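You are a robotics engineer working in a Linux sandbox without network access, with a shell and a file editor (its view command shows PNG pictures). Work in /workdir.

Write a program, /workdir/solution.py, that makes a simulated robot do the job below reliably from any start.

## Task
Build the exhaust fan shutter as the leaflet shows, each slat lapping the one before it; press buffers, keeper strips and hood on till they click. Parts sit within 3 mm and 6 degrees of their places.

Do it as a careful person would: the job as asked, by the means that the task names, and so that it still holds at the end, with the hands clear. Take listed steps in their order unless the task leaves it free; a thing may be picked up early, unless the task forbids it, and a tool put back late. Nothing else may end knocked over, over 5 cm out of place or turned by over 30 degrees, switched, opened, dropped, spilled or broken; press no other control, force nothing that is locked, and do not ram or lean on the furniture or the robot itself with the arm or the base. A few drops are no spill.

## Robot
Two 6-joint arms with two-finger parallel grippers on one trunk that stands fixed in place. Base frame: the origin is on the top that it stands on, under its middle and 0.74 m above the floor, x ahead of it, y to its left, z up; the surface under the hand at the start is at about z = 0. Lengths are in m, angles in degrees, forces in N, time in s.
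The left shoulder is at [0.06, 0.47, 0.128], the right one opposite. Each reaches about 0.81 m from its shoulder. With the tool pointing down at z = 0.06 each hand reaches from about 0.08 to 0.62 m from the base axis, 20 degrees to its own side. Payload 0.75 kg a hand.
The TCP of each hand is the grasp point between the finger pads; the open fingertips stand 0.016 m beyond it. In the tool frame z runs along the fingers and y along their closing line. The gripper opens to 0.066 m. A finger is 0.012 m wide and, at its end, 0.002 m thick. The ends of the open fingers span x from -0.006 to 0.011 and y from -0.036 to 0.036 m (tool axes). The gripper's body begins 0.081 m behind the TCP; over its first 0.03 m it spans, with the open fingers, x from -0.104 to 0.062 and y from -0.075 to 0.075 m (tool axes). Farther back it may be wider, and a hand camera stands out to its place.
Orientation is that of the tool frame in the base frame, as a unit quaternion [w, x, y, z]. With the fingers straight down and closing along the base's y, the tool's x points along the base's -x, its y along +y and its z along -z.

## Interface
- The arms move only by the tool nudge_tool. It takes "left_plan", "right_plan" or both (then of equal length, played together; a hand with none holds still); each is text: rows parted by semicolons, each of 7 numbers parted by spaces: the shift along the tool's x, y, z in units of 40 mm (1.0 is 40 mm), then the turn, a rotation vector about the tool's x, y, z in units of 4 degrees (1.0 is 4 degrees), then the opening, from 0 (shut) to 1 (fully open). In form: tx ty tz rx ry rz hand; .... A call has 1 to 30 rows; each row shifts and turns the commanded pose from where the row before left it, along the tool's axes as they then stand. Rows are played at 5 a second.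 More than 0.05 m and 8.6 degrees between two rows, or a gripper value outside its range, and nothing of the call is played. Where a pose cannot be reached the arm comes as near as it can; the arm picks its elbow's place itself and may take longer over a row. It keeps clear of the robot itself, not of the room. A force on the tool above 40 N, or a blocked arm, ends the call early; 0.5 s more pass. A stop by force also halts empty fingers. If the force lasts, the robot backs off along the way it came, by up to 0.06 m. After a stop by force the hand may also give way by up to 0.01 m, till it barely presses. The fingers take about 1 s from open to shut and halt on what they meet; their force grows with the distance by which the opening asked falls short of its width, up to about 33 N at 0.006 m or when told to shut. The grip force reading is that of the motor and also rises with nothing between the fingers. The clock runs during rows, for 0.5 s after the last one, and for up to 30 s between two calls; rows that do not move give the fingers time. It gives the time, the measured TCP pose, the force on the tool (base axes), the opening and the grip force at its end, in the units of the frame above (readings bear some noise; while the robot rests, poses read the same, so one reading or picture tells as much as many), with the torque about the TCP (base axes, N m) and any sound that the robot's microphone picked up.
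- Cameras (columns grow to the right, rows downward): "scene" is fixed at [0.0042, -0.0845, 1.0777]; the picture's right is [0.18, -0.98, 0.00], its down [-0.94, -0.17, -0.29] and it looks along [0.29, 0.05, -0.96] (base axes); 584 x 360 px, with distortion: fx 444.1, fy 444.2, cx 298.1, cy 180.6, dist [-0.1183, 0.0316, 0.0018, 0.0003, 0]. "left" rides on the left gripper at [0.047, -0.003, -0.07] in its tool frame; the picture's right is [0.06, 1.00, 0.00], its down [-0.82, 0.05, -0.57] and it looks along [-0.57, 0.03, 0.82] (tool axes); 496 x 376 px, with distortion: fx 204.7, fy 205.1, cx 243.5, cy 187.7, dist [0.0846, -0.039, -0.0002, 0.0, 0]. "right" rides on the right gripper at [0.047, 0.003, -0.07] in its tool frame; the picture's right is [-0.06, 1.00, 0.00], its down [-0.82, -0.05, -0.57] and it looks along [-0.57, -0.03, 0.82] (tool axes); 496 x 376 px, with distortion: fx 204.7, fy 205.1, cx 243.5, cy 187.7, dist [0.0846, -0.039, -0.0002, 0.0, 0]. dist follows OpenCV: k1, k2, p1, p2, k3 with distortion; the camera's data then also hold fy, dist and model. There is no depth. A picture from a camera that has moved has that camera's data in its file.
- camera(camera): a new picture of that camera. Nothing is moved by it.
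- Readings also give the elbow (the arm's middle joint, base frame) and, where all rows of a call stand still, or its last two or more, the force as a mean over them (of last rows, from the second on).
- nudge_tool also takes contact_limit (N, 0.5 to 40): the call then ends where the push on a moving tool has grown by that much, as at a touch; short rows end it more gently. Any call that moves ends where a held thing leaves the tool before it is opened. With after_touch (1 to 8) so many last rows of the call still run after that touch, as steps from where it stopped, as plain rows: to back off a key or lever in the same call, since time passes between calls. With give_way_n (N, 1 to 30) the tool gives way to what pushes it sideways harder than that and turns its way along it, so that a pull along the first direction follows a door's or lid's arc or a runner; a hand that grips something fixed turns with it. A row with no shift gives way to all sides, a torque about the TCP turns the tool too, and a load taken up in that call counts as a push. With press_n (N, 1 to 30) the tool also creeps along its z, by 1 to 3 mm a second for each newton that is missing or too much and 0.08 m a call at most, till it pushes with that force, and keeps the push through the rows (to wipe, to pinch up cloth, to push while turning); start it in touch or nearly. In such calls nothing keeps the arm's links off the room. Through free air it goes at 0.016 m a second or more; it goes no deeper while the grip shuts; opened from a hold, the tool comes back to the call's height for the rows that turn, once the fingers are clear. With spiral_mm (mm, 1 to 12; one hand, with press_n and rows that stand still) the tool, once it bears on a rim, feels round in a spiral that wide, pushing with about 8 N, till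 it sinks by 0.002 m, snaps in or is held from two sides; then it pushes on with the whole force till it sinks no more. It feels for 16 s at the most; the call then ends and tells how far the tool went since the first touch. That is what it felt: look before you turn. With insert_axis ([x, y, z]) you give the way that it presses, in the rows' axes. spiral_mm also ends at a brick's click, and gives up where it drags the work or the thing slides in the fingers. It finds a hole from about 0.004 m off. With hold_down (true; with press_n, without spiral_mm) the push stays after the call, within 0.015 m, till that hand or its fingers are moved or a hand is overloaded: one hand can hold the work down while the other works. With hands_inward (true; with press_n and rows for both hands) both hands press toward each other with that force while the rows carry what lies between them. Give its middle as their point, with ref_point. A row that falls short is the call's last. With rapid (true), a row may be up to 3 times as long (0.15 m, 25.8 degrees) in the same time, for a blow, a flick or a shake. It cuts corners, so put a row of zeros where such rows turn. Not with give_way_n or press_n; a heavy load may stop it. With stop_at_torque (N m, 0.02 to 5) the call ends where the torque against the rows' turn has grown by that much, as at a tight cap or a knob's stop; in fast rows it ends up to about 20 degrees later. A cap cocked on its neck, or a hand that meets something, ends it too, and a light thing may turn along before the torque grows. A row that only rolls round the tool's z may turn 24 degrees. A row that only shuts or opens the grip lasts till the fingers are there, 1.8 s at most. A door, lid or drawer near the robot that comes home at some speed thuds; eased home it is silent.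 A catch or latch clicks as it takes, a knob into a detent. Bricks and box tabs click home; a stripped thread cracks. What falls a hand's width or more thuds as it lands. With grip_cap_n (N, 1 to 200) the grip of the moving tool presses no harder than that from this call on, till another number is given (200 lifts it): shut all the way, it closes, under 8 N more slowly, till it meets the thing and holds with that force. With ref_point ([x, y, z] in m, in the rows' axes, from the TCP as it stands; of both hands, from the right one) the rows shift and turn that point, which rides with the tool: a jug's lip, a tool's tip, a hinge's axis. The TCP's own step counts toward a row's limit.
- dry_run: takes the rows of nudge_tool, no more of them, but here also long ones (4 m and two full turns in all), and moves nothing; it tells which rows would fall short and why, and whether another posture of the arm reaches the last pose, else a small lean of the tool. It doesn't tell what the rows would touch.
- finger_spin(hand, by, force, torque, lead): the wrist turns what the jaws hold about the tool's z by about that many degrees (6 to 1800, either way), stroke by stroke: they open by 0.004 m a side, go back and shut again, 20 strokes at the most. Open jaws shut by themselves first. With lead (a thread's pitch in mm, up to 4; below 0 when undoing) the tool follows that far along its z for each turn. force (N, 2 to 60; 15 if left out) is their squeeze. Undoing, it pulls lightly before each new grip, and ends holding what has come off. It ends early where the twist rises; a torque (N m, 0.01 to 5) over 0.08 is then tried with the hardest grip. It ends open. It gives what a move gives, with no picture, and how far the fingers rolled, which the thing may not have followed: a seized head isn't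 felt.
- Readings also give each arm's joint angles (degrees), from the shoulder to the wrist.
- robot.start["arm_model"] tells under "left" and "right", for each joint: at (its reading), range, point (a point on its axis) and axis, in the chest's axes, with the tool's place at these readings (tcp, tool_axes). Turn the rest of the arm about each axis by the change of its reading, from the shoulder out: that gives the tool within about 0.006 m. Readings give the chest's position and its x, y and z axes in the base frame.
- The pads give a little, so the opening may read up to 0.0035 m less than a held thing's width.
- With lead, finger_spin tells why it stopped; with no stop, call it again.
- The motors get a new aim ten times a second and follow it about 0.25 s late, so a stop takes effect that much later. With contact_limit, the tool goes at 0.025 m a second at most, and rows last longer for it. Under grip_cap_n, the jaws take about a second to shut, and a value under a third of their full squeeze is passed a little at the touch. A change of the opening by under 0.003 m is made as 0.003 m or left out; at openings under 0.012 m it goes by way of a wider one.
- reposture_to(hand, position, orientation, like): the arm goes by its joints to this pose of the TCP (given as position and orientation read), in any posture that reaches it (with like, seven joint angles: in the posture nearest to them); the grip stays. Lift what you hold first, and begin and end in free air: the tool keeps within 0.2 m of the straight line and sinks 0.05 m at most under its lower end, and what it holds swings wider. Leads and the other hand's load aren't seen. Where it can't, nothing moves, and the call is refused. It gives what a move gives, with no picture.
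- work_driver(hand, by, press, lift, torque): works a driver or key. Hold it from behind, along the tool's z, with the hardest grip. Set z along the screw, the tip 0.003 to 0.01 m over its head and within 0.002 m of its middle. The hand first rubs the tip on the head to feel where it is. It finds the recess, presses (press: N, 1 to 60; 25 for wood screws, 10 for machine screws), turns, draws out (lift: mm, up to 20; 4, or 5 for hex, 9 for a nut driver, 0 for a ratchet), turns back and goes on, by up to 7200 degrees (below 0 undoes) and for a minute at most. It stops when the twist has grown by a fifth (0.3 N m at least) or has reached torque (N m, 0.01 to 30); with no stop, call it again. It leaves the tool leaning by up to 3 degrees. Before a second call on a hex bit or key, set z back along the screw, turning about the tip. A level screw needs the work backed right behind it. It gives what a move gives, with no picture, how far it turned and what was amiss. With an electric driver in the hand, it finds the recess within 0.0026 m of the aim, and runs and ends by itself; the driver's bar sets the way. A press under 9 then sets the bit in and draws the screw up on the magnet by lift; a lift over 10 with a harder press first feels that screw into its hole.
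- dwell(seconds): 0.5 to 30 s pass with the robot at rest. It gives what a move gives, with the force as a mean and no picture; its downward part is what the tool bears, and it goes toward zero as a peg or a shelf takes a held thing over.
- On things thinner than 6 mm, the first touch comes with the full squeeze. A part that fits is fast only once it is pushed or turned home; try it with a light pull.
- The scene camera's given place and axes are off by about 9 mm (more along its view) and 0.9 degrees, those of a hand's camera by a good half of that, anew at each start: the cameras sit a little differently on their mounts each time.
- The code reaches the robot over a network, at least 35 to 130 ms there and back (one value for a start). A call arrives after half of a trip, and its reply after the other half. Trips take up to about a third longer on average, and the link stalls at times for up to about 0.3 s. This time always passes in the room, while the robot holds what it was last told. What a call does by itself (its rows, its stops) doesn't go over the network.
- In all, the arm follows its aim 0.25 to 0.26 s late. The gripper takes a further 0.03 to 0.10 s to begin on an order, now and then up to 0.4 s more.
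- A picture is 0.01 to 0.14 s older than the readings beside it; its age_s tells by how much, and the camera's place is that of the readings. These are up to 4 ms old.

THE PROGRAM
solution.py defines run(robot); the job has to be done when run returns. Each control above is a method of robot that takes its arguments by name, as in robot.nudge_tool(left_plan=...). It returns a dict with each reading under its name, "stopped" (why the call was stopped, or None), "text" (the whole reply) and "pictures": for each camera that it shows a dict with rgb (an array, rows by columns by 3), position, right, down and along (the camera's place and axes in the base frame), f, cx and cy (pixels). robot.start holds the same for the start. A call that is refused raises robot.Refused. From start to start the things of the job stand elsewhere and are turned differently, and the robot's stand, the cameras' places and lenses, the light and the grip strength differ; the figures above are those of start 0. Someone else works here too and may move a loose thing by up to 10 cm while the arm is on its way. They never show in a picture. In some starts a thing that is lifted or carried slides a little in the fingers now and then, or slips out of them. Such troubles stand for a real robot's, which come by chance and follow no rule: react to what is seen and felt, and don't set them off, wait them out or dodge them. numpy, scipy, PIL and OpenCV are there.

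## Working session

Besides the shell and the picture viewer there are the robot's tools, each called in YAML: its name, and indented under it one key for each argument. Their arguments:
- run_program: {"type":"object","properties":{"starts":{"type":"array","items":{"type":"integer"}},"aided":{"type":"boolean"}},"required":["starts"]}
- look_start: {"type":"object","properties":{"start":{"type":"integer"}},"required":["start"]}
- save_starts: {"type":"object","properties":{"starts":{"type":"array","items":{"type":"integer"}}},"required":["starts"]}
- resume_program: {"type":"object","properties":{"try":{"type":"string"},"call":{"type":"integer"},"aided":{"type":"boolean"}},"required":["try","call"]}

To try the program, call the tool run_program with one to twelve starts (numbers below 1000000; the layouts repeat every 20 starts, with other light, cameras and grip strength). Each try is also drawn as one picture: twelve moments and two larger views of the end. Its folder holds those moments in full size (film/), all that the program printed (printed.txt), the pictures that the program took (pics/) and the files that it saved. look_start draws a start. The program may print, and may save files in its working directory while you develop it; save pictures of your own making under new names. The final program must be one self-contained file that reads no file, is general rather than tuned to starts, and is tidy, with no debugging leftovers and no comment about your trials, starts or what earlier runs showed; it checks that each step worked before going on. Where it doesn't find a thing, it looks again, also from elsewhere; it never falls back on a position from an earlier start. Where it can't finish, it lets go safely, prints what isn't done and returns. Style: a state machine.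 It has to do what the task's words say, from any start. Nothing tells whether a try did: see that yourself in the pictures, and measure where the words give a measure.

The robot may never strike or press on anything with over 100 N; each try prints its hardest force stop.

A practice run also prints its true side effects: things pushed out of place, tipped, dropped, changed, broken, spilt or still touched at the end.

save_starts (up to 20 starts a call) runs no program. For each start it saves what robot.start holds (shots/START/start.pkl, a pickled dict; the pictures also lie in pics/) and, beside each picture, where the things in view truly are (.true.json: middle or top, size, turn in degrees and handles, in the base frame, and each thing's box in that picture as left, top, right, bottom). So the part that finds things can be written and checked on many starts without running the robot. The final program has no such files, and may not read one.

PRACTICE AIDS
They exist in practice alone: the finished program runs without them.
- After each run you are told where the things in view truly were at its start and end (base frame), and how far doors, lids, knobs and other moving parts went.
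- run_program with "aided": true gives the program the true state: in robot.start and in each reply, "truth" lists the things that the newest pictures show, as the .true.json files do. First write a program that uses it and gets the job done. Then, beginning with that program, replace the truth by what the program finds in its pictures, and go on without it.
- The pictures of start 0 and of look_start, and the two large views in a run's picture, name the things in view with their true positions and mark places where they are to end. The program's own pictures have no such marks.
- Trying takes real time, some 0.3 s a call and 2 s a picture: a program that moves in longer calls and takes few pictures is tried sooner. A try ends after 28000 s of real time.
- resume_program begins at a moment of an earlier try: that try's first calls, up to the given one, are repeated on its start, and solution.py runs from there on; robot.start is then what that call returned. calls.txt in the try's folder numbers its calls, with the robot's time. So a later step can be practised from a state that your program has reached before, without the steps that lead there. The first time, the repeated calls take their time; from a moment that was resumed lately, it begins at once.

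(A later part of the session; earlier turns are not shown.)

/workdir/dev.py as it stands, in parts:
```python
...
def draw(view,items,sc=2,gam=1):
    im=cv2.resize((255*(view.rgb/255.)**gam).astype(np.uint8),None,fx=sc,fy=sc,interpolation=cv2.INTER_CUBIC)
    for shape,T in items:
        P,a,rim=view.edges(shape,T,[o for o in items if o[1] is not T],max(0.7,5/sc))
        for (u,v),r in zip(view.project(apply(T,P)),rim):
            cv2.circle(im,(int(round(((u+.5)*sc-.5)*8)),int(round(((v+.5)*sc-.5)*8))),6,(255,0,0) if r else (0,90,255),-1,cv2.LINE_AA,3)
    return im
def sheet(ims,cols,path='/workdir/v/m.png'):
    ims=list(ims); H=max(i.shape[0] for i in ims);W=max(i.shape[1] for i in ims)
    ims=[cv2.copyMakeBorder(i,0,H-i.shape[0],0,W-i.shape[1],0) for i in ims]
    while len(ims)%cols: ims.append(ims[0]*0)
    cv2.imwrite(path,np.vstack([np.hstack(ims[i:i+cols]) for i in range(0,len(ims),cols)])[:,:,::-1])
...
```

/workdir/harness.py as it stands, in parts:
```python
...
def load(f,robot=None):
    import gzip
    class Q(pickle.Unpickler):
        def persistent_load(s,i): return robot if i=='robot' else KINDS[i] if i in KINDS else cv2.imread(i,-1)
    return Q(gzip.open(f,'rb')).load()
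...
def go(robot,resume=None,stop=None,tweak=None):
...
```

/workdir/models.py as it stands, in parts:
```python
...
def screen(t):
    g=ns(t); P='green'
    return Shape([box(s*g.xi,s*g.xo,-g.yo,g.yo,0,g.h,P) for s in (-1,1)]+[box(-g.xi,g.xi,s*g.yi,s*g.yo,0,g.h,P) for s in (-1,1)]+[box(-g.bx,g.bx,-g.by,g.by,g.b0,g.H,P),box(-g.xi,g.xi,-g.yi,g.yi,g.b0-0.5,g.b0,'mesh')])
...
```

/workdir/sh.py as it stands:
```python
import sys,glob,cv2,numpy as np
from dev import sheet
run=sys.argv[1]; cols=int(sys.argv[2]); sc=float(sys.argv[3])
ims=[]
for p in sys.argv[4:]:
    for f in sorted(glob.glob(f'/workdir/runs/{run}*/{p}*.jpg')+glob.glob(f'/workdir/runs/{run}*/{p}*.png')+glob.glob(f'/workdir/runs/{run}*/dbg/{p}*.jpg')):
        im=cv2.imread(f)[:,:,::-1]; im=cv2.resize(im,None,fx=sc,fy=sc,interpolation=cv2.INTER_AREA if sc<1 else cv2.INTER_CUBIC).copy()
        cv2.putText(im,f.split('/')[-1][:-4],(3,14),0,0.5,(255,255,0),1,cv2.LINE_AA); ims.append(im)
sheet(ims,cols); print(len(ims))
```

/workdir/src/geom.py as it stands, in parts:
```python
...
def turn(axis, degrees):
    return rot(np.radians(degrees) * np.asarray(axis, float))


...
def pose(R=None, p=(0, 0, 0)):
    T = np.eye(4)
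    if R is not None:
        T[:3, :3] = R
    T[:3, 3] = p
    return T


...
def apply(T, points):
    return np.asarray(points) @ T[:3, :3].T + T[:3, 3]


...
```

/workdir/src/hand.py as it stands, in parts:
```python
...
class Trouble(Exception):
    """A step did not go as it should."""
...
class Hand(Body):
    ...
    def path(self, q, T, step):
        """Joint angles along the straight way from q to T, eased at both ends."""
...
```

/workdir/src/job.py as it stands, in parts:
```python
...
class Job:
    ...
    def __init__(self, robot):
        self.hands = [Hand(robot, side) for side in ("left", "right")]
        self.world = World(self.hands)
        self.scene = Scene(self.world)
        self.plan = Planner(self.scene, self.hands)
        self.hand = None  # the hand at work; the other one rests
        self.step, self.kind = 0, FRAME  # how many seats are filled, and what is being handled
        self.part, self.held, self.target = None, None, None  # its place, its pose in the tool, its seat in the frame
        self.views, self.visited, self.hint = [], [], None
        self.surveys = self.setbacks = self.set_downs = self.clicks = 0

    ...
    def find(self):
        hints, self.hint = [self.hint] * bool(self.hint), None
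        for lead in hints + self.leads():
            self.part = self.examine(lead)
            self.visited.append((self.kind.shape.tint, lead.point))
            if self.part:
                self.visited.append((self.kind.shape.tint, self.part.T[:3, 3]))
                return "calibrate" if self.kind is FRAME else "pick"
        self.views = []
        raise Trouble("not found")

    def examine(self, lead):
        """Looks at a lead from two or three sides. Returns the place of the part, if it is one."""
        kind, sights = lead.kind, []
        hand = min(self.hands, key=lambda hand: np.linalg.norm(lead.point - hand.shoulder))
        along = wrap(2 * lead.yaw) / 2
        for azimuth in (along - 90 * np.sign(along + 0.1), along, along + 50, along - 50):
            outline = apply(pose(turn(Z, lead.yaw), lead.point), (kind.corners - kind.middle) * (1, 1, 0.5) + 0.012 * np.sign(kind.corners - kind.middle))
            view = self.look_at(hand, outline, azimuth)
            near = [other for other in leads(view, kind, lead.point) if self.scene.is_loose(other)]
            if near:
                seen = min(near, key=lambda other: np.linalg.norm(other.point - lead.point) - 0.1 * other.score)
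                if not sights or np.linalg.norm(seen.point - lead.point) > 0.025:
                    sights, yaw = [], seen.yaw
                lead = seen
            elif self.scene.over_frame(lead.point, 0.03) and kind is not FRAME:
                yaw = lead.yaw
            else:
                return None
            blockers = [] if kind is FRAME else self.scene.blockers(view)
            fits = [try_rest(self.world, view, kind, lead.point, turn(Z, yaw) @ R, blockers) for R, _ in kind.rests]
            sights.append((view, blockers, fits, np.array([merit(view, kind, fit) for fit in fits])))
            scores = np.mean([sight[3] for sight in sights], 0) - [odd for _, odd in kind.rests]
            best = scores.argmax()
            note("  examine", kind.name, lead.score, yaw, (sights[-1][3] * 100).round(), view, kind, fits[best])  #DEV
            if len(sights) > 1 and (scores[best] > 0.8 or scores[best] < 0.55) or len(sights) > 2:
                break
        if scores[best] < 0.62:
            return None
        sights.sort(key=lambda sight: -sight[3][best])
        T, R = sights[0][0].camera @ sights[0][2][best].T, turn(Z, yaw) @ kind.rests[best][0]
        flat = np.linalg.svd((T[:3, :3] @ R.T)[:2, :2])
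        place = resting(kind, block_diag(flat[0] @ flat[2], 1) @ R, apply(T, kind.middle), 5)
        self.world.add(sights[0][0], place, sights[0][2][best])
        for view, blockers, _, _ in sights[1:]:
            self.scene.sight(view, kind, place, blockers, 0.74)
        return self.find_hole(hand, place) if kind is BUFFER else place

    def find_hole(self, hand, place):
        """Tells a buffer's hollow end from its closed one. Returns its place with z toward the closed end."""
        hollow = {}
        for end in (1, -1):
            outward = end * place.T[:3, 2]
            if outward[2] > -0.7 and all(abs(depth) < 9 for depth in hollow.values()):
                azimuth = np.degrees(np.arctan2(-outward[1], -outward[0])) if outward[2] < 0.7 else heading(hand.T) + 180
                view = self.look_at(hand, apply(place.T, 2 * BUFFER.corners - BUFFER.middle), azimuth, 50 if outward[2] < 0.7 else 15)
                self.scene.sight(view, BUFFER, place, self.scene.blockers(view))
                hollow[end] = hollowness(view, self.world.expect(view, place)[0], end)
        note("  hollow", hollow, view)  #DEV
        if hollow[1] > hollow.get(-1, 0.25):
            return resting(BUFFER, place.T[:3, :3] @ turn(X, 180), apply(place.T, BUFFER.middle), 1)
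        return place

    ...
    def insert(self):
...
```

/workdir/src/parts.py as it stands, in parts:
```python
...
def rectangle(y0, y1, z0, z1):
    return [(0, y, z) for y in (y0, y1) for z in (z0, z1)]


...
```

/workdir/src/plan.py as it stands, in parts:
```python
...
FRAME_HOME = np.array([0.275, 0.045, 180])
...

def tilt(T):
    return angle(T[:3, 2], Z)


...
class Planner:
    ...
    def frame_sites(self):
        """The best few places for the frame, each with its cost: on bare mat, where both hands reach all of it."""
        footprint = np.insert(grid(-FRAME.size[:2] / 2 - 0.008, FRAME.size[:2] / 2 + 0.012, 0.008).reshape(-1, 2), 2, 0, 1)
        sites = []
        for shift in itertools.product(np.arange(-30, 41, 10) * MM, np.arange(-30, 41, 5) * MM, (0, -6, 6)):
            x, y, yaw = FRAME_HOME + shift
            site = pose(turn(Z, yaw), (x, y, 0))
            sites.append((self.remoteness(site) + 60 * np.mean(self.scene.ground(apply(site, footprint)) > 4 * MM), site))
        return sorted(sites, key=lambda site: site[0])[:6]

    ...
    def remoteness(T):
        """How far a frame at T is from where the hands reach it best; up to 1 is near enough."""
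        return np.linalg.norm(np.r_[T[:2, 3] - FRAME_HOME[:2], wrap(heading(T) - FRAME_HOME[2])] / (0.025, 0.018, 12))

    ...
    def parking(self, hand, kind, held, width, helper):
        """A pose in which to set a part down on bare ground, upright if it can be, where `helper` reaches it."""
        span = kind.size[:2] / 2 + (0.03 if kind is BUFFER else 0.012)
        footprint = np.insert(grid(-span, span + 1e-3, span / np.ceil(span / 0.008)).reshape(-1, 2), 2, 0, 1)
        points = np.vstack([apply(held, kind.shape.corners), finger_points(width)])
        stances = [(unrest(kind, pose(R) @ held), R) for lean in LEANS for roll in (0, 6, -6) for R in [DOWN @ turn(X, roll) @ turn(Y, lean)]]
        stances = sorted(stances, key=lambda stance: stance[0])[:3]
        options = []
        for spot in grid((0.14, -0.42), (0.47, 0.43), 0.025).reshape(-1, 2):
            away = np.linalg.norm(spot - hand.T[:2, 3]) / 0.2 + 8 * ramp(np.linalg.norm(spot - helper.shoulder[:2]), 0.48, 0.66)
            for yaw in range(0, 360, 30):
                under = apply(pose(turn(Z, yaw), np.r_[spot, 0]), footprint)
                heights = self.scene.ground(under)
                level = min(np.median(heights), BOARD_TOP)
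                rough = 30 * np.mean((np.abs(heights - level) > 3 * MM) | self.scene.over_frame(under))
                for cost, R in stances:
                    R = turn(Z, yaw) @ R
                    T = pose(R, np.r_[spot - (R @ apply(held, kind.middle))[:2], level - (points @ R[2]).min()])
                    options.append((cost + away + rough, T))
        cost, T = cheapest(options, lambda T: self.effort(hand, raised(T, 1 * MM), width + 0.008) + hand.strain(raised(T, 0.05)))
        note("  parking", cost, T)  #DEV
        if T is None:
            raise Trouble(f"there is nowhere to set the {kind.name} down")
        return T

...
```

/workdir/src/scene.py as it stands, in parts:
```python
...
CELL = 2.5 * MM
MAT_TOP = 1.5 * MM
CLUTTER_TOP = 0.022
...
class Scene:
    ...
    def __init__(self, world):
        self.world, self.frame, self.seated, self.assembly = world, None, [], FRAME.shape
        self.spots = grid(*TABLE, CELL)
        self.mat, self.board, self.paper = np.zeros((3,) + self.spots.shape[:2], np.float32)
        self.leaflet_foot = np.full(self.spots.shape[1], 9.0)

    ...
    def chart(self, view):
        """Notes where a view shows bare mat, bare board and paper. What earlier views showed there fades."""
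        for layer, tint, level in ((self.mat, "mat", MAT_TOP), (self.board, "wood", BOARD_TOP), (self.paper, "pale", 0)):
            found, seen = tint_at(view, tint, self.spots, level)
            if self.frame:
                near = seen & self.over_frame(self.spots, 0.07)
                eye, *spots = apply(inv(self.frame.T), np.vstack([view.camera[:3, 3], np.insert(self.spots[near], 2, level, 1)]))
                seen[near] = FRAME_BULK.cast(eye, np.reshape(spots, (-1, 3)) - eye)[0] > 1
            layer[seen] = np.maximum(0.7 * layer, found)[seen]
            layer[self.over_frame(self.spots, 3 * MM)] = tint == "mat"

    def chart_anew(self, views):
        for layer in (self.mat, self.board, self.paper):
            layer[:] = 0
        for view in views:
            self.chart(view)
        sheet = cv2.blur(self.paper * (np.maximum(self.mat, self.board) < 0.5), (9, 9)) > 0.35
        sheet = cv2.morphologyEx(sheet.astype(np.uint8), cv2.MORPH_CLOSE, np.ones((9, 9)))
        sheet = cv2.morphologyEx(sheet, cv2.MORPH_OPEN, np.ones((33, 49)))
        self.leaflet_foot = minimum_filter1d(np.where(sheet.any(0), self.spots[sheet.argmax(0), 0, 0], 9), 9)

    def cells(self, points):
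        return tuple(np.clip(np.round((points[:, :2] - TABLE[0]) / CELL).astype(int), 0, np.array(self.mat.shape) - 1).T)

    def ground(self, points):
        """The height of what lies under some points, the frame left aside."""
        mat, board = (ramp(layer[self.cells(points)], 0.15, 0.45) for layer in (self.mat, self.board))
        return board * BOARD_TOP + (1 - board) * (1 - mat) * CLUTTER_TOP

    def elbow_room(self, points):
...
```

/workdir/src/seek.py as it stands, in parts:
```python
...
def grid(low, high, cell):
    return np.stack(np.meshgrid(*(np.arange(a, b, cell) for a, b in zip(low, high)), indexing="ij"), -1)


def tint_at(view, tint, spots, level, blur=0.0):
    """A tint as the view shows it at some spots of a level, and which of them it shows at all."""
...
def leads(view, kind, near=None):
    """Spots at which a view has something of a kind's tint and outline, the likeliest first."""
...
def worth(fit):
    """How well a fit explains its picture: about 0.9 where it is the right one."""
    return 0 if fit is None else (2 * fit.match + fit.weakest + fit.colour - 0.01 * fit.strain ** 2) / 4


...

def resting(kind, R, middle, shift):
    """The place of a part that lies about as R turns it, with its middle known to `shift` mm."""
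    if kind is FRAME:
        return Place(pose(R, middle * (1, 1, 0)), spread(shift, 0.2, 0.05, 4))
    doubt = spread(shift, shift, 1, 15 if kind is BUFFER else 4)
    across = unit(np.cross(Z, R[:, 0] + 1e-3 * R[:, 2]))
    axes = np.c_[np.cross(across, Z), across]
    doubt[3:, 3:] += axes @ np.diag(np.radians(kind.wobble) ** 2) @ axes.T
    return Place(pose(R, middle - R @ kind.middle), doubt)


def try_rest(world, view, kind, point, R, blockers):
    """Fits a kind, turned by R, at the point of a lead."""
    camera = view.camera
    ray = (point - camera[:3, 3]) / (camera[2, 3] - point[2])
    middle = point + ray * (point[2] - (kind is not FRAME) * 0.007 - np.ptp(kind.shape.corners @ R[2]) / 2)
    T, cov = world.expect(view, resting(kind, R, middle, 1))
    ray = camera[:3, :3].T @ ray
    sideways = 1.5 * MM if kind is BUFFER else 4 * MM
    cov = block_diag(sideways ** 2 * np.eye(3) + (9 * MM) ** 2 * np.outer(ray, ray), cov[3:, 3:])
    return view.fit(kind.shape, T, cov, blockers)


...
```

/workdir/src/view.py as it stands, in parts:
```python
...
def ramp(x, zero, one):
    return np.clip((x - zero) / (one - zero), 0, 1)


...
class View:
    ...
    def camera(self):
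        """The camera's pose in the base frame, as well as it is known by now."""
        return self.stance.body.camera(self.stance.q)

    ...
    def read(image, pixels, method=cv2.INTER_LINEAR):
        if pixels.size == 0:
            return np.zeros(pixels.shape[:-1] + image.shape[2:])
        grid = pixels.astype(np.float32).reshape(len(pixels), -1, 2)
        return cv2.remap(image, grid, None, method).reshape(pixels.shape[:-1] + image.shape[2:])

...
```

```bash
cd /workdir; python - <<'E'
import re
def sub(f,a,b,n=1):
    s=open(f).read(); assert s.count(a)>=1,(f,a); open(f,'w').write(s.replace(a,b) if n==0 else s.replace(a,b,n))
sub('src/scene.py','self.mat, self.board, self.paper = np.zeros((3,)','self.mat, self.board, self.paper, self.screen = np.zeros((4,)')
sub('src/scene.py','''        """Notes where a view shows bare mat, bare board and paper. What earlier views showed there fades."""
        for layer, tint, level in ((self.mat, "mat", MAT_TOP), (self.board, "wood", BOARD_TOP), (self.paper, "pale", 0)):
            found, seen = tint_at(view, tint, self.spots, level)
''','''        """Notes where a view shows bare mat, bare board, paper and the screen. What earlier views showed there fades."""
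        for layer, tint, level in ((self.mat, "mat", MAT_TOP), (self.board, "wood", BOARD_TOP), (self.paper, "pale", 0),
                                   (self.screen, "green", 0.02)):
            found, seen = tint_at(view, tint, self.spots, level)
            if layer is self.screen:
                found = cv2.morphologyEx(cv2.medianBlur(found * seen, 3), cv2.MORPH_CLOSE, np.ones((27, 27)))
''')
sub('src/scene.py','for layer in (self.mat, self.board, self.paper):','for layer in (self.mat, self.board, self.paper, self.screen):')
sub('src/scene.py','''        mat, board = (ramp(layer[self.cells(points)], 0.15, 0.45) for layer in (self.mat, self.board))
        return board * BOARD_TOP + (1 - board) * (1 - mat) * CLUTTER_TOP
''','''        mat, board, screen = (ramp(layer[self.cells(points)], 0.15, 0.45) for layer in (self.mat, self.board, self.screen))
        return np.maximum(board * BOARD_TOP + (1 - board) * (1 - mat) * CLUTTER_TOP, screen * CLUTTER_TOP)

    def open_space(self):
        """How far each cell is from the boards and the screen."""
        taken = cv2.morphologyEx((np.maximum(self.board, self.screen) > 0.4).astype(np.uint8), cv2.MORPH_OPEN, np.ones((3, 3)))
        return (cv2.distanceTransform(1 - taken, cv2.DIST_L2, 5) - cv2.distanceTransform(taken, cv2.DIST_L2, 5)) * CELL
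''')
sub('src/plan.py','''        footprint = np.insert(grid(-FRAME.size[:2] / 2 - 0.008, FRAME.size[:2] / 2 + 0.012, 0.008).reshape(-1, 2), 2, 0, 1)
        sites = []
''','''        half, space, sites = FRAME.size[:2] / 2, self.scene.open_space(), []
        footprint = np.insert(grid(-half, half + 1e-6, half / 12).reshape(-1, 2), 2, 0, 1)
''') if False else None
s=open('src/plan.py').read()
a=s.index('        footprint = np.insert(grid(-FRAME.size'); b=s.index('        return sorted(sites')
s=s[:a]+'''        space, sites = self.scene.open_space(), []
        for shift in itertools.product(np.arange(-30, 41, 10) * MM, np.arange(-30, 41, 5) * MM, (0, -6, 6)):
            x, y, yaw = FRAME_HOME + shift
            site = pose(turn(Z, yaw), (x, y, 0))
            under = apply(site, footprint(FRAME.size[:2] / 2))
            cramped = max(0, 0.014 - space[self.scene.cells(under)].min()) / (2 * MM)
            sites.append((self.remoteness(site) + cramped + 60 * np.mean(self.scene.ground(under) > 4 * MM), site))
'''+s[b:]
s=s.replace('''        span = kind.size[:2] / 2 + (0.03 if kind is BUFFER else 0.012)
        footprint = np.insert(grid(-span, span + 1e-3, span / np.ceil(span / 0.008)).reshape(-1, 2), 2, 0, 1)
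''','''        outline = footprint(kind.size[:2] / 2 + (0.03 if kind is BUFFER else 0.012))
''').replace("np.r_[spot, 0]), footprint)","np.r_[spot, 0]), outline)")
s=s.replace('''def tilt(T):''','''def footprint(half):
    """Points all over a level rectangle."""
    points = np.stack(np.meshgrid(*(np.linspace(-h, h, int(h / 0.004) + 1) for h in half), [0]), -1)
    return points.reshape(-1, 3)


def tilt(T):''')
open('src/plan.py','w').write(s)
sub('src/seek.py','''def resting(kind, R, middle, shift):
    """The place of a part that lies about as R turns it, with its middle known to `shift` mm."""''','''def resting(kind, R, middle, shift, lax=1):
    """The place of a part that lies about as R turns it, with its middle known to `shift` mm; `lax` times as loosely as usual."""''')
sub('src/seek.py','np.diag(np.radians(kind.wobble) ** 2)','np.diag((lax * np.radians(kind.wobble)) ** 2)')
sub('src/seek.py','def try_rest(world, view, kind, point, R, blockers):','def try_rest(world, view, kind, point, R, blockers, lax):')
sub('src/seek.py','resting(kind, R, middle, 1))','resting(kind, R, middle, 1, lax))')
sub('src/seek.py','block_diag(sideways ** 2 * np.eye(3) + (9 * MM) ** 2 * np.outer(ray, ray), cov[3:, 3:])','block_diag(lax * sideways ** 2 * np.eye(3) + (lax * 9 * MM) ** 2 * np.outer(ray, ray), cov[3:, 3:])')
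sub('src/job.py','kind, sights = lead.kind, []','kind, sights, lax = lead.kind, [], 1 + min(self.misses, 2)')
sub('src/job.py','turn(Z, yaw) @ R, blockers) for','turn(Z, yaw) @ R, blockers, lax) for')
sub('src/job.py','apply(T, kind.middle), 5)','apply(T, kind.middle), 5, lax)')
sub('src/job.py','self.surveys = self.setbacks =','self.surveys = self.misses = self.setbacks =')
sub('src/job.py','''                self.visited.append((self.kind.shape.tint, self.part.T[:3, 3]))
''','''                self.visited.append((self.kind.shape.tint, self.part.T[:3, 3]))
                self.misses = 0
''')
sub('src/job.py','''        self.views = []
        raise Trouble("not found")''','''        self.views, self.misses = [], self.misses + 1
        raise Trouble("not found")''')
sub('src/job.py',' and all(abs(depth) < 9 for depth in hollow.values())','')
E
cat > t12.py <<'E'
import harness as H,glob
from src.job import *
from dev import sheet,draw
job,state=H.load('runs/019_start0/ck/0100_find.pkl')
ims=[]
for f in sorted(glob.glob('runs/019_start0/dbg/01[01]*examine.pkl'))[:4]:
    v,rest=H.load(f); 
    job.world.bodies[1]=v.stance.body
    L=leads(v,SCREEN,np.array([0.33,-0.135]))[0]
    for lax in(1,2,3):
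        fits=[try_rest(job.world,v,SCREEN,L.point,turn(Z,L.yaw)@R,[],lax) for R,_ in SCREEN.rests]
        b=max(fits,key=worth); T=v.camera@b.T
        print(f[-22:],lax,[round(worth(x),2) for x in fits],T[:3,3].round(3),round(tilt(T)))
    ims.append(draw(v,[(SCREEN.shape,b.T)],1.3))
sheet(ims,2)
E
python t12.py
```

```text
bg/0102_25_examine.pkl 1 [np.float64(0.43), np.float64(0.43)] [ 0.34 -0.13  0.02] 12
bg/0102_25_examine.pkl 2 [np.float64(0.51), np.float64(0.46)] [ 0.34 -0.14  0.01] 20
bg/0102_25_examine.pkl 3 [np.float64(0.55), np.float64(0.48)] [ 0.34 -0.14  0.01] 19
bg/0104_26_examine.pkl 1 [np.float64(0.41), np.float64(0.43)] [ 0.35 -0.16  0.02] 8
bg/0104_26_examine.pkl 2 [np.float64(0.42), np.float64(0.43)] [ 0.34 -0.14  0.03] 7
bg/0104_26_examine.pkl 3 [np.float64(0.42), np.float64(0.44)] [ 0.34 -0.14  0.03] 8
bg/0106_27_examine.pkl 1 [np.float64(0.41), np.float64(0.44)] [ 0.37 -0.12 -0.  ] 5
bg/0106_27_examine.pkl 2 [np.float64(0.51), np.float64(0.49)] [ 0.37 -0.12 -0.  ] 15
bg/0106_27_examine.pkl 3 [np.float64(0.57), np.float64(0.59)] [ 0.39 -0.12 -0.03] 20
bg/0108_28_examine.pkl 1 [np.float64(0.41), np.float64(0.44)] [ 0.35 -0.15  0.02] 6
bg/0108_28_examine.pkl 2 [np.float64(0.41), np.float64(0.45)] [ 0.35 -0.15  0.02] 6
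bg/0108_28_examine.pkl 3 [np.float64(0.78), np.float64(0.43)] [ 0.33 -0.13  0.04] 23
```

```bash
cd /workdir; cat > solution.py <<'E'
import sys; sys.path.insert(0,'/workdir')
import harness as H
def run(robot):
    H.go(robot, stop=lambda job,state: job.setbacks>=3)
E
```

```text
(no output)
```

run_program:
  starts: [0]
  aided: true

```text
start 0: the program ran to its end; ended at 484 s after 273 calls; force stops 0; side effects: insect screen is still touched; insect screen does not stay where it was left; picture: runs/020_start0/film.png
truly, at the start (base frame, m): shutter frame middle [0.337, 0.089, 0.022], turned -85.0 degrees; shutter slat middle [0.242, 0.31, 0.024], turned -90.0 degrees; shutter slat middle [0.306, 0.31, 0.024], turned -90.0 degrees; shutter slat middle [0.37, 0.31, 0.024], turned -90.0 degrees; shutter slat middle [0.434, 0.31, 0.024], turned -90.0 degrees; shutter slat middle [0.498, 0.31, 0.024], turned -90.0 degrees; insect screen middle [0.327, -0.14, 0.024], turned -61.0 degrees; rubber buffer middle [0.462, -0.103, 0.015], turned -167.0 degrees; rubber buffer middle [0.285, -0.37, 0.006], turned -96.0 degrees; keeper strip middle [0.325, -0.267, 0.015], turned -90.0 degrees; keeper strip middle [0.327, -0.415, 0.011], turned -178.0 degrees; rain hood middle [0.472, -0.314, 0.016], turned -78.0 degrees; trim board middle [0.35, -0.205, 0.008], turned -90.0 degrees; slat board middle [0.37, 0.31, 0.011], turned -90.0 degrees; brown plug middle [0.525, -0.218, 0.006], turned 0.0 degrees; leaflet middle [0.635, 0.075, 0.133], turned -90.0 degrees
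truly, at the end (base frame, m): shutter frame middle [0.27, 0.056, 0.022], turned -174.0 degrees; shutter slat middle [0.242, 0.31, 0.024], turned -90.0 degrees; shutter slat middle [0.306, 0.31, 0.024], turned -90.0 degrees; shutter slat middle [0.37, 0.31, 0.024], turned -90.0 degrees; shutter slat middle [0.434, 0.31, 0.024], turned -90.0 degrees; shutter slat middle [0.498, 0.31, 0.024], turned -90.0 degrees; insect screen middle [0.271, 0.054, 0.061], turned -173.0 degrees; rubber buffer middle [0.462, -0.103, 0.015], turned -167.0 degrees; rubber buffer middle [0.286, -0.371, 0.006], turned -96.0 degrees; keeper strip middle [0.325, -0.267, 0.015], turned -90.0 degrees; keeper strip middle [0.327, -0.415, 0.011], turned -178.0 degrees; rain hood middle [0.471, -0.313, 0.016], turned -80.0 degrees; slat board middle [0.37, 0.31, 0.011], turned -90.0 degrees; trim board middle [0.35, -0.205, 0.008], turned -90.0 degrees; leaflet middle [0.635, 0.075, 0.133], turned -90.0 degrees; brown plug middle [0.525, -0.218, 0.006], turned 0.0 degrees
177 insect screen, insert: a pose is out of reach
211 insect screen, insert: it does not sit in the fingers as it should
273 insect screen, insert: the frame is not where it was
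end: seated 0 calls 273 t 483.8 real 774
```

```bash
cd /workdir; awk '$1>=76' runs/020_start0/detail.txt | grep -v vantage | cut -c1-200
```

```text
77   examine frame 0.576 96 [49. 93. 50. 69.] W0.93 m0.93 w0.88 c0.98 s0.8 n638
77   sight frame W0.89 m0.90 w0.82 c0.95 s0.3 n614 [-0.2  0.1  0.   0.1  0.  -0. ]
77 STATE calibrate frame 0 t=162.2 real=244
79   sight frame W0.92 m0.92 w0.87 c0.97 s0.3 n826 [ 0.1  0.1  0.1  0.  -0.  -0. ]
81   sight frame W0.94 m0.94 w0.92 c0.98 s0.6 n571 [-0.5 -0.3 -0.2 -0.   0.   0. ]
83   sight frame W0.94 m0.94 w0.91 c0.96 s0.3 n554 [ 0.4 -0.  -0.   0.  -0.  -0. ]
86   sight frame W0.93 m0.92 w0.90 c0.97 s0.4 n583 [ 0.1 -0.2  0.   0.  -0.1 -0. ]
90   sight frame W0.90 m0.89 w0.83 c0.99 s1.1 n841 [ 0.5 -0.8 -0.8  0.1 -0.1 -0. ]
92   sight frame W0.89 m0.88 w0.82 c0.99 s1.1 n715 [-0.5 -0.7 -0.1 -0.1 -0.2 -0. ]
94   sight frame W0.81 m0.79 w0.70 c0.98 s0.4 n733 [-0.   0.5 -0.1 -0.   0.1 -0. ]
96   sight frame W0.85 m0.86 w0.69 c0.99 s0.4 n626 [-0.2 -0.   0.1 -0.  -0.   0. ]
96 STATE next_part frame 0 t=214.6 real=316
96 STATE find insect screen 0 t=214.6 real=316
96   leads [(0.61, [0.332, -0.142]), (0.31, [0.275, -0.175])]
98   examine insect screen 0.642 120 [83. 66.] W0.83 m0.90 w0.83 c0.68 s1.0 n485
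100   examine insect screen 0.624 120 [81. 62.] W0.81 m0.89 w0.78 c0.69 s1.2 n497
100   sight insect screen W0.81 m0.89 w0.78 c0.69 s0.5 n498 [-0.1 -0.6 -0.2  0.1  0.  -0. ]
100 STATE pick insect screen 0 t=226.0 real=336
100   pick right 1.38 1 0.018 10 0.013 sunk 0
102   sight insect screen W0.82 m0.89 w0.78 c0.73 s0.2 n497 [-0.  -0.1  0.1  0.1  0.  -0. ]
104       lower 15.5 [-0.51 -0.07 15.47  0.15  0.28  0.14] F [ 0.6 -0.1  1.4]
105       lower 9.56 [-0.75 -0.54  9.55 -0.3   0.71 -0.1 ] F [ 0.  -0.5  0.4]
106       lower 5.54 [ 0.02  0.39  5.53 -0.26  0.7   0.03] F [ 0.1 -0.7  1.1]
107       lower 0.493 [-1.03 -0.54  0.47 -0.07  0.51  0.  ] F [0.7 0.8 1.5]
108   grip 10.9 12
110   held W0.81 m0.84 w0.75 c0.83 s1.1 n447 [-0.2  1.5  0.6 -0.   0.   0.6]
110 STATE route insect screen 0 t=237.0 real=354
110   route 0.104 12
110 STATE insert insect screen 0 t=237.0 real=354
113   held W0.84 m0.87 w0.73 c0.89 s0.3 n445 [-0.1  0.4 -0.  -0.1 -0.  -0.4]
113   sight frame W0.60 m0.67 w0.07 c1.00 s0.2 n11 [-0.2  0.  -0.1 -0.   0.   0. ]
113   sight frame W0.84 m0.90 w0.58 c1.00 s0.5 n13 [-1.3  0.2  0.2  0.1 -0.1 -0.6]
113   off [[-2.0, -0.5, 52.9], [-2.6, 0.0, 55.3]]
117   held W0.83 m0.88 w0.75 c0.81 s0.2 n491 [-0.   0.1 -0.1  0.  -0.1 -0.1]
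117   sight frame W0.86 m0.88 w0.71 c1.00 s1.1 n97 [ 1.   0.1 -0.2 -0.2  0.   0.5]
117   off [[0.0, 0.4, 32.3], [1.4, -1.0, 32.1]]
126   held W0.84 m0.89 w0.80 c0.80 s0.2 n445 [-0.   0.   0.1  0.1  0.1 -0.1]
126   sight frame W0.86 m0.91 w0.65 c1.00 s0.7 n90 [ 0.1  0.1 -0.3 -0.1  0.   0.1]
126   off [[-0.2, 0.6, 35.0], [0.1, 0.2, 33.8]]
127       lower 28.8 [-0.64  1.77 28.81  0.27 -0.25  0.15] F [-2.4 -4.3  0.3]
128       lower 27.7 [-0.72  1.12 27.75 -0.05 -0.4  -0.11] F [-0.7 -0.4  3.4]
129       lower 25.4 [-0.52  0.52 25.45 -0.36 -0.43 -0.14] F [-0.8 -2.8  2.8]
130       lower 24.3 [-0.31  0.53 24.34 -0.46 -0.43 -0.24] F [0.  1.6 4.1]
131       lower 21.6 [-0.32  0.82 21.68 -0.48 -0.5  -0.2 ] F [-0.1 -0.1  5. ]
132       lower 20.1 [ 0.02  1.18 20.18 -0.48 -0.52  0.04] F [0.6 1.8 4.1]
133       lower 15.4 [ 0.07  0.67 15.47 -0.5  -0.52  0.1 ] F [1.1 2.9 3.9]
134       lower 14.9 [ 0.05  0.6  14.96 -0.53 -0.53 -0.01] F [-0.5  0.7  4.4]
135   held W0.75 m0.85 w0.71 c0.76 s4.2 n493 [-1.7  0.2  3.3 -0.3 10.2 -0.7]
135   sight frame W0.92 m0.92 w0.87 c0.98 s0.4 n152 [ 0.3  0.3  0.  -0.1 -0.   0. ]
135   off [[1.9, 0.2, 7.0], [1.4, -1.1, 29.3]]
146   held W0.80 m0.87 w0.71 c0.77 s0.4 n494 [-0.  -0.1  0.  -0.2  0.2  0.2]
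146   sight frame W0.87 m0.89 w0.74 c1.00 s1.7 n161 [ 0.1 -1.4 -0.2 -0.1 -0.1 -0.3]
146   off [[0.9, -0.9, 32.0], [-0.0, -0.0, 33.3]]
155   held W0.78 m0.85 w0.69 c0.75 s0.9 n493 [-0.1  0.   0.2  0.5  0.7  0.2]
155   sight frame W0.88 m0.89 w0.74 c1.00 s1.0 n126 [-0.3 -0.5 -0.1 -0.1 -0.1 -0.2]
155   off [[0.2, -3.0, 34.1], [-1.2, -1.6, 31.6]]
164   held W0.79 m0.86 w0.69 c0.77 s1.1 n493 [-0.2  0.2  0.2  0.3  0.8 -0.5]
164   sight frame W0.90 m0.90 w0.81 c0.99 s0.8 n168 [ 0.1 -0.5  0.1  0.1 -0.1 -0. ]
164   off [[0.4, -0.2, 32.2], [0.6, -0.4, 33.0]]
165       lower 31.5 [ 0.28  2.78 31.7  -0.62 -1.37  0.53] F [1.6 1.3 3.7]
166       lower 30.8 [-0.09  2.35 31.01 -0.57 -1.36  0.2 ] F [-1.1 -1.7  2.7]
167       lower 28.2 [-0.3   1.38 28.38 -0.56 -1.34 -0.23] F [-0.2  2.6  4. ]
168       lower 24.7 [-0.64  0.54 24.86 -0.59 -1.32 -0.19] F [0.7 2.1 2.9]
169       lower 23.5 [-0.11  0.58 23.7  -0.57 -1.53 -0.03] F [0.5 2.9 3.7]
170       lower 20.1 [-0.11  0.15 20.29 -1.05 -1.56 -0.  ] F [-0.7  1.1  4.6]
171       lower 16.9 [-0.42  0.4  17.01 -1.28 -1.36  0.07] F [0.3 0.5 4.6]
172       lower 14.5 [-0.09  0.56 14.7  -1.07 -1.32  0.17] F [0.5 1.9 3.4]
173       lower 12.8 [-0.1   0.4  12.96 -1.09 -1.22  0.17] F [0.7 2.1 4.9]
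174       lower 8.28 [-0.34  0.65  8.43 -0.62 -1.16 -0.11] F [-0.6  0.9  9.6]
175       lower 8.21 [-0.23  0.76  8.41 -0.51 -1.48  0.04] F [ 0.4  1.7 11.8]
176   held W0.52 m0.56 w0.30 c0.84 s4.1 n468 [-3.1 -0.2 -0.1 -0.2 10.8  0. ]
176   held W0.71 m0.81 w0.47 c0.80 s2.1 n478 [-2.3 -0.1  4.7 -0.7 15.6 -0.1]
176   sight frame W0.90 m0.90 w0.80 c1.00 s0.8 n227 [ 0.2 -0.2 -0.3 -0.1 -0.1 -0.1]
176   off [[4.4, -1.2, -3.3], [-0.3, -0.5, 29.3]]
177 PRINT insect screen, insert: a pose is out of reach
177 STATE recover insect screen 0 t=316.0 real=508
179 STATE set_down insect screen 0 t=318.6 real=513
179   parking 3.63 [[-0.71  0.5  -0.5   0.13] [ 0.41  0.87  0.29 -0.09] [ 0.57  0.   -0.82  0.02] [ 0.    0.    0.    1.  ]]
183       lower 19.6 [ 1.03  1.77 19.56  1.44 -0.38  0.17] F [0.9 0.6 7.5]
184       lower 19.3 [ 0.84  1.24 19.26  1.34 -0.34  0.21] F [1.5 1.8 6.6]
185       lower 18.5 [ 0.29  0.33 18.28  1.06  0.27  0.08] F [ 2.   1.3 13. ]
186       lower 18.6 [-0.58  0.45 18.49  0.55  0.04 -0.4 ] F [ 0.8 -0.6 16.6]
190 STATE find insect screen 0 t=341.9 real=553
190   leads [(0.31, [0.275, -0.175])]
192   examine insect screen 0.457 150 [89. 75.] W0.89 m0.92 w0.88 c0.87 s1.2 n524
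194   examine insect screen 0.443 150 [80. 58.] W0.80 m0.85 w0.81 c0.70 s0.9 n366
194   sight insect screen W0.80 m0.85 w0.80 c0.70 s0.6 n366 [-0.3 -0.6 -0.1  0.   0.2 -0. ]
194 STATE pick insect screen 0 t=353.7 real=567
194   pick right 13.8 -1 0.018 -10 0.013 sunk 0.000532
197   sight insect screen W0.90 m0.92 w0.84 c0.92 s1.0 n334 [-0.4 -0.3  0.3  0.  -0.3  0. ]
199       lower 22.9 [ 0.15 -0.29 22.94 -0.15 -0.05 -0.07] F [0.  0.7 1.6]
200       lower 17.7 [ 0.2  -1.01 17.72 -0.66  0.02  0.03] F [-0.6 -0.6  0.3]
201       lower 13.5 [-0.27 -0.96 13.52 -1.01  0.11  0.1 ] F [ 0.1 -1.2  1.2]
202       lower 8.98 [-0.51  0.29  8.96 -1.12  0.07  0.06] F [-0.2 -0.5  0.4]
203       lower 5.66 [-0.52  0.25  5.65 -0.57 -0.15  0.18] F [-0.5  0.9  0.9]
204       lower 1.87 [-0.44 -0.18  1.87 -0.05 -0.34 -0.15] F [1.1 1.  0.9]
205       lower -0.51 [-0.46 -0.19 -0.52  0.08 -0.36 -0.13] F [0.5 0.8 1.8]
206   grip 10.9 12.3
208   held W0.73 m0.79 w0.42 c0.94 s0.6 n326 [-0.3  0.4  0.9  1.1 -1.1  0.2]
208 STATE route insect screen 0 t=375.5 real=601
208   route 1.06 12.3
208 STATE insert insect screen 0 t=375.5 real=601
211   held W0.39 m0.46 w0.11 c0.60 s2.6 n382 [ 2.9  1.2  0.1  1.3 -3.9  0.8]
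211   held W0.43 m0.47 w0.21 c0.60 s1.6 n361 [ 1.9  1.  -6.5  0.1  4.2  0.8]
211 PRINT insect screen, insert: it does not sit in the fingers as it should
211 STATE recover insect screen 0 t=384.6 real=617
213 STATE set_down insect screen 0 t=386.9 real=620
213   parking 5.37 [[ 0.    1.   -0.    0.24] [ 0.98 -0.   -0.17 -0.4 ] [-0.17  0.   -0.98  0.03] [ 0.    0.    0.    1.  ]]
216       lower 14.8 [-0.69  2.07 14.78  0.37  0.07  0.46] F [-4.8  1.2 13.6]
217       lower 13.3 [-0.79  2.24 13.27  0.23  0.2   0.22] F [-7.2  0.6 22.6]
221 STATE find insect screen 0 t=401.8 real=641
221   leads [(0.31, [0.275, -0.175])]
223   examine insect screen 0.604 90 [87. 70.] W0.87 m0.89 w0.82 c0.87 s1.1 n396
225   examine insect screen 0.466 90 [93. 72.] W0.93 m0.94 w0.90 c0.97 s1.6 n404
225   sight insect screen W0.86 m0.89 w0.82 c0.86 s0.7 n396 [-0.3  0.1 -0.6 -0.1 -0.  -0. ]
225 STATE pick insect screen 0 t=416.4 real=664
225   pick right 11.7 1 0.018 -10 0.013 sunk 0
227   sight insect screen W0.69 m0.83 w0.24 c0.93 s2.3 n369 [ 0.5 -0.9 -0.5  0.7 -0.2  0.1]
229       lower 25.9 [-0.03 -0.08 25.89  0.12 -0.33 -0.19] F [0.5 0.  0.9]
230       lower 21 [ 0.11 -0.78 21.04 -0.08  0.26 -0.16] F [-0.3  0.   0.3]
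231       lower 16.1 [-0.09 -0.45 16.15 -0.35  0.95 -0.06] F [-0.5 -0.1  1.2]
232       lower 11.8 [-0.98  0.42 11.83 -0.06  0.56  0.13] F [1.4 0.1 1.3]
233       lower 7.87 [-0.86 -0.06  7.85  0.57 -0.09  0.2 ] F [1.4 0.7 0.7]
234       lower 3.92 [-0.96 -0.66  3.92  0.23  0.13  0.17] F [0.8 0.1 1. ]
235       lower 0.404 [-0.1   0.16  0.4   0.21  0.27  0.23] F [0.2 1.  1.4]
236   grip 11.2 12.1
238   held W0.60 m0.65 w0.36 c0.92 s4.4 n379 [ 2.9 -1.7 -5.   4.1 -8.7  0.9]
238   held W0.66 m0.64 w0.47 c0.92 s1.6 n373 [ 3.1 -1.9 -5.1  4.2 -8.7  1.1]
238 STATE route insect screen 0 t=430.6 real=687
238   route inf 12.9
238 STATE set_down insect screen 0 t=430.6 real=687
238   parking 5 [[-0.04  0.99 -0.1   0.44] [ 0.94 -0.   -0.34 -0.4 ] [-0.34 -0.1  -0.93  0.03] [ 0.    0.    0.    1.  ]]
241       lower 15.5 [ 1.08 -2.45 15.49 -0.12 -0.14 -0.17] F [-1.  -2.4  5. ]
242       lower 13.4 [ 0.4  -1.43 13.39 -0.16 -0.47 -0.41] F [-0.3 -1.   7.2]
243       lower 12.5 [ 0.14 -1.25 12.54 -0.28 -0.62 -0.26] F [-0.5 -1.6 13.2]
244       lower 12.4 [ 0.12 -1.33 12.43 -0.21 -0.71 -0.24] F [ 0.3 -2.1 15.9]
248 STATE find insect screen 0 t=446.2 real=714
248   leads [(0.31, [0.275, -0.175])]
250   examine insect screen 0.46 90 [80. 51.] W0.80 m0.88 w0.77 c0.73 s2.6 n448
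252   examine insect screen 0.501 90 [85. 68.] W0.85 m0.89 w0.83 c0.87 s2.8 n490
252   sight insect screen W0.82 m0.88 w0.77 c0.73 s1.0 n446 [ 0.4  0.7 -0.2 -0.1 -0.3 -0.1]
252 STATE pick insect screen 0 t=458.7 real=731
252   pick right 2.73 1 0.018 0 0.013 sunk 0.00222
254   sight insect screen W0.90 m0.91 w0.87 c0.91 s0.3 n532 [-0.1  0.   0.1 -0.   0.1  0.1]
256       lower 42.5 [-0.14  0.47 42.47  0.18  0.11  0.07] F [1.5 0.4 0.4]
257       lower 40.3 [ 0.84 -0.26 40.25  0.33 -0.49 -0.04] F [-0.2 -0.1  1.3]
258       lower 34.9 [ 0.11 -0.48 34.93  0.21 -0.19 -0.15] F [ 0.2 -0.2  0.4]
259       lower 30.2 [ 1.14  0.03 30.2   0.24 -0.04 -0.26] F [ 0.  -0.5  1.1]
260       lower 24.9 [-0.55 -1.21 24.84  0.32  1.03 -0.24] F [-0.5 -0.5 -0.3]
261       lower 21.5 [ 0.05 -1.28 21.54 -0.11  1.05  0.14] F [0.3 0.4 0.4]
262       lower 17 [-1.13 -0.19 16.97 -0.01  0.79  0.37] F [ 1.9 -0.1  0.7]
263       lower 11.6 [-0.98  0.3  11.58  0.14  0.08  0.16] F [0.7 0.4 0.5]
264       lower 5.73 [-0.54  0.23  5.73  0.1   0.3   0.06] F [-0.5 -0.8  1.5]
265       lower 2.55 [-0.05  0.21  2.55  0.04  0.4   0.09] F [ 0.1 -0.2  0.6]
266       lower 1.14 [0.51 0.47 1.13 0.06 0.38 0.1 ] F [-1.9 -1.3  5.6]
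267       lower 0.994 [ 0.92  0.02  1.01 -0.3   0.28 -0.2 ] F [-2.9 -0.9  7.1]
269   grip 10.9 13.9
271   held W0.61 m0.71 w0.34 c0.91 s4.8 n375 [-0.   1.5 -3.1  8.5 -1.2 -0.9]
271   held W0.84 m0.83 w0.77 c0.93 s1.3 n449 [-0.1  4.1 -2.1  7.8 -1.2 -1. ]
271 STATE route insect screen 0 t=478.4 real=763
271   route 0.815 12.1
271 STATE insert insect screen 0 t=478.4 real=763
273   held W0.79 m0.81 w0.62 c0.92 s0.4 n420 [-0.2  0.4 -0.  -0.5 -0.1  0.3]
273   sight frame no fit
273   sight frame no fit
273   sight frame no fit
273 PRINT insect screen, insert: the frame is not where it was
273 STATE recover insect screen 0 t=483.8 real=774
```

```bash
cd /workdir; for d in runs/*; do echo $d $(stat -c %y $d/printed.txt | cut -c12-19) $(tail -1 $d/calls.txt | cut -c1-40) $(ls $d/pics | wc -l); done; python sh.py 020 2 0.7 0126 0135 0164_*sight 0176_*sight; head -c 1500 runs/020_start0/calls.txt
```

```text
runs/002_start1 6
runs/003_start0 07:33:42 45 33.6 s camera 48
runs/004_start0 07:36:47 68 60.8 s camera 66
runs/005_start7 07:42:21 127 135.3 s camera 128
runs/006_start0 07:57:04 115 139.1 s nudge_tool 6
runs/006_start12 07:57:04 115 135.7 s nudge_tool 6
runs/006_start7 07:57:03 115 139.5 s nudge_tool 6
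runs/007_start0 08:01:52 105 98.0 s nudge_tool 6
runs/008_start7 08:15:38 18 31.7 s camera 18
runs/009_start7 08:19:54 81 103.5 s nudge_tool 26
runs/010_start0 08:23:43 39 50.6 s nudge_tool 6
runs/011_start7 08:33:36 156 210.3 s camera 78
runs/012_start1 08:37:30 98 271.1 s nudge_tool 6
runs/013_start1 08:48:20 83 120.9 s dry_run 6
runs/014_start1 08:50:10 112 171.1 s nudge_tool 6
runs/015_start7 09:11:06 395 525.2 s nudge_tool 98
runs/016_start1 09:14:28 74 8.4 s dry_run 6
runs/017_start0 09:34:23 84 183.2 s nudge_tool 80
runs/017_start3 09:34:16 83 180.7 s nudge_tool 80
runs/018_start10 09:41:06 82 185.8 s nudge_tool 78
runs/018_start11 09:41:03 81 184.6 s nudge_tool 76
runs/018_start12 09:39:26 85 188.3 s nudge_tool 80
runs/018_start14 09:40:54 82 177.8 s nudge_tool 76
runs/018_start17 09:37:47 6
runs/018_start18 09:39:54 84 188.5 s nudge_tool 80
runs/018_start19 09:39:43 83 183.1 s nudge_tool 80
runs/018_start4 09:39:33 82 179.5 s nudge_tool 80
runs/018_start6 09:37:23 6
runs/018_start8 09:37:22 6
runs/019_start0 10:29:37 447 824.3 s nudge_tool 376
runs/020_start0 10:45:56 273 483.9 s camera 122
6
1 2.7 s nudge_tool
2 5.5 s nudge_tool
3 8.6 s nudge_tool
4 8.6 s camera
5 10.8 s nudge_tool
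6 10.9 s camera
7 13.5 s nudge_tool
8 13.6 s camera
9 15.8 s nudge_tool
10 15.9 s camera
11 18.1 s nudge_tool
12 18.2 s camera
13 20.4 s nudge_tool
14 23.4 s nudge_tool
15 23.5 s camera
16 25.7 s nudge_tool
17 25.9 s camera
18 28.5 s nudge_tool
19 28.6 s camera
20 30.8 s nudge_tool
21 30.9 s camera
22 33.1 s nudge_tool
23 33.1 s camera
24 37.7 s nudge_tool
25 42.7 s nudge_tool
26 42.7 s camera
27 48.4 s nudge_tool
28 48.4 s camera
29 51.3 s nudge_tool
30 51.3 s camera
31 55.6 s nudge_tool
32 55.7 s camera
33 62.1 s nudge_tool
34 62.2 s camera
35 68.9 s nudge_tool
36 69.0 s camera
37 74.6 s nudge_tool
38 78.7 s nudge_tool
39 78.8 s camera
40 82.9 s nudge_tool
41 83.0 s camera
42 89.6 s nudge_tool
43 89.7 s camera
44 96.6 s nudge_tool
45 96.7 s camera
46 104.5 s nudge_tool
47 110.3 s nudge_tool
48 110.4 s camera
49 111.9 s nudge_tool
50 112.8 s nudge_tool
51 113.8 s nudge_tool
52 114.8 s nudge_tool
53 115.8 s nudge_tool
54 116.8 s nudge_tool
55 117.8 s nudge_tool
56 118.8 s nudge_tool
57 119.8 s nudge_tool
58 120.8 s nudge_tool
59 121.8 s nudge_tool
60 122.7 s nudge_tool
61 124.3 s nudge_tool
62 126.3 s nudge_tool
63 126.4 s camera
64 134.1 s nudge_tool
65 138.9 s nudge_tool
66 140.3 s nudge_tool
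67 141.3 s nudge_tool
68 142.3 s nudge_tool
69 143.3 s nudge_tool
70 144.3 s nudge_tool
71 145.3 s nudge_tool
72 146.7 s nudge_tool
73 148.4 s nudge_tool
74 156.8 s nudge_tool
75 156.9 s camerastat: cannot statx 'runs/002_start1/printed.txt': No such file or directory
tail: cannot open 'runs/002_start1/calls.txt' for reading: No such file or directory
tail: cannot open 'runs/018_start17/calls.txt' for reading: No such file or directory
tail: cannot open 'runs/018_start6/calls.txt' for reading: No such file or directory
tail: cannot open 'runs/018_start8/calls.txt' for reading: No such file or directory
```

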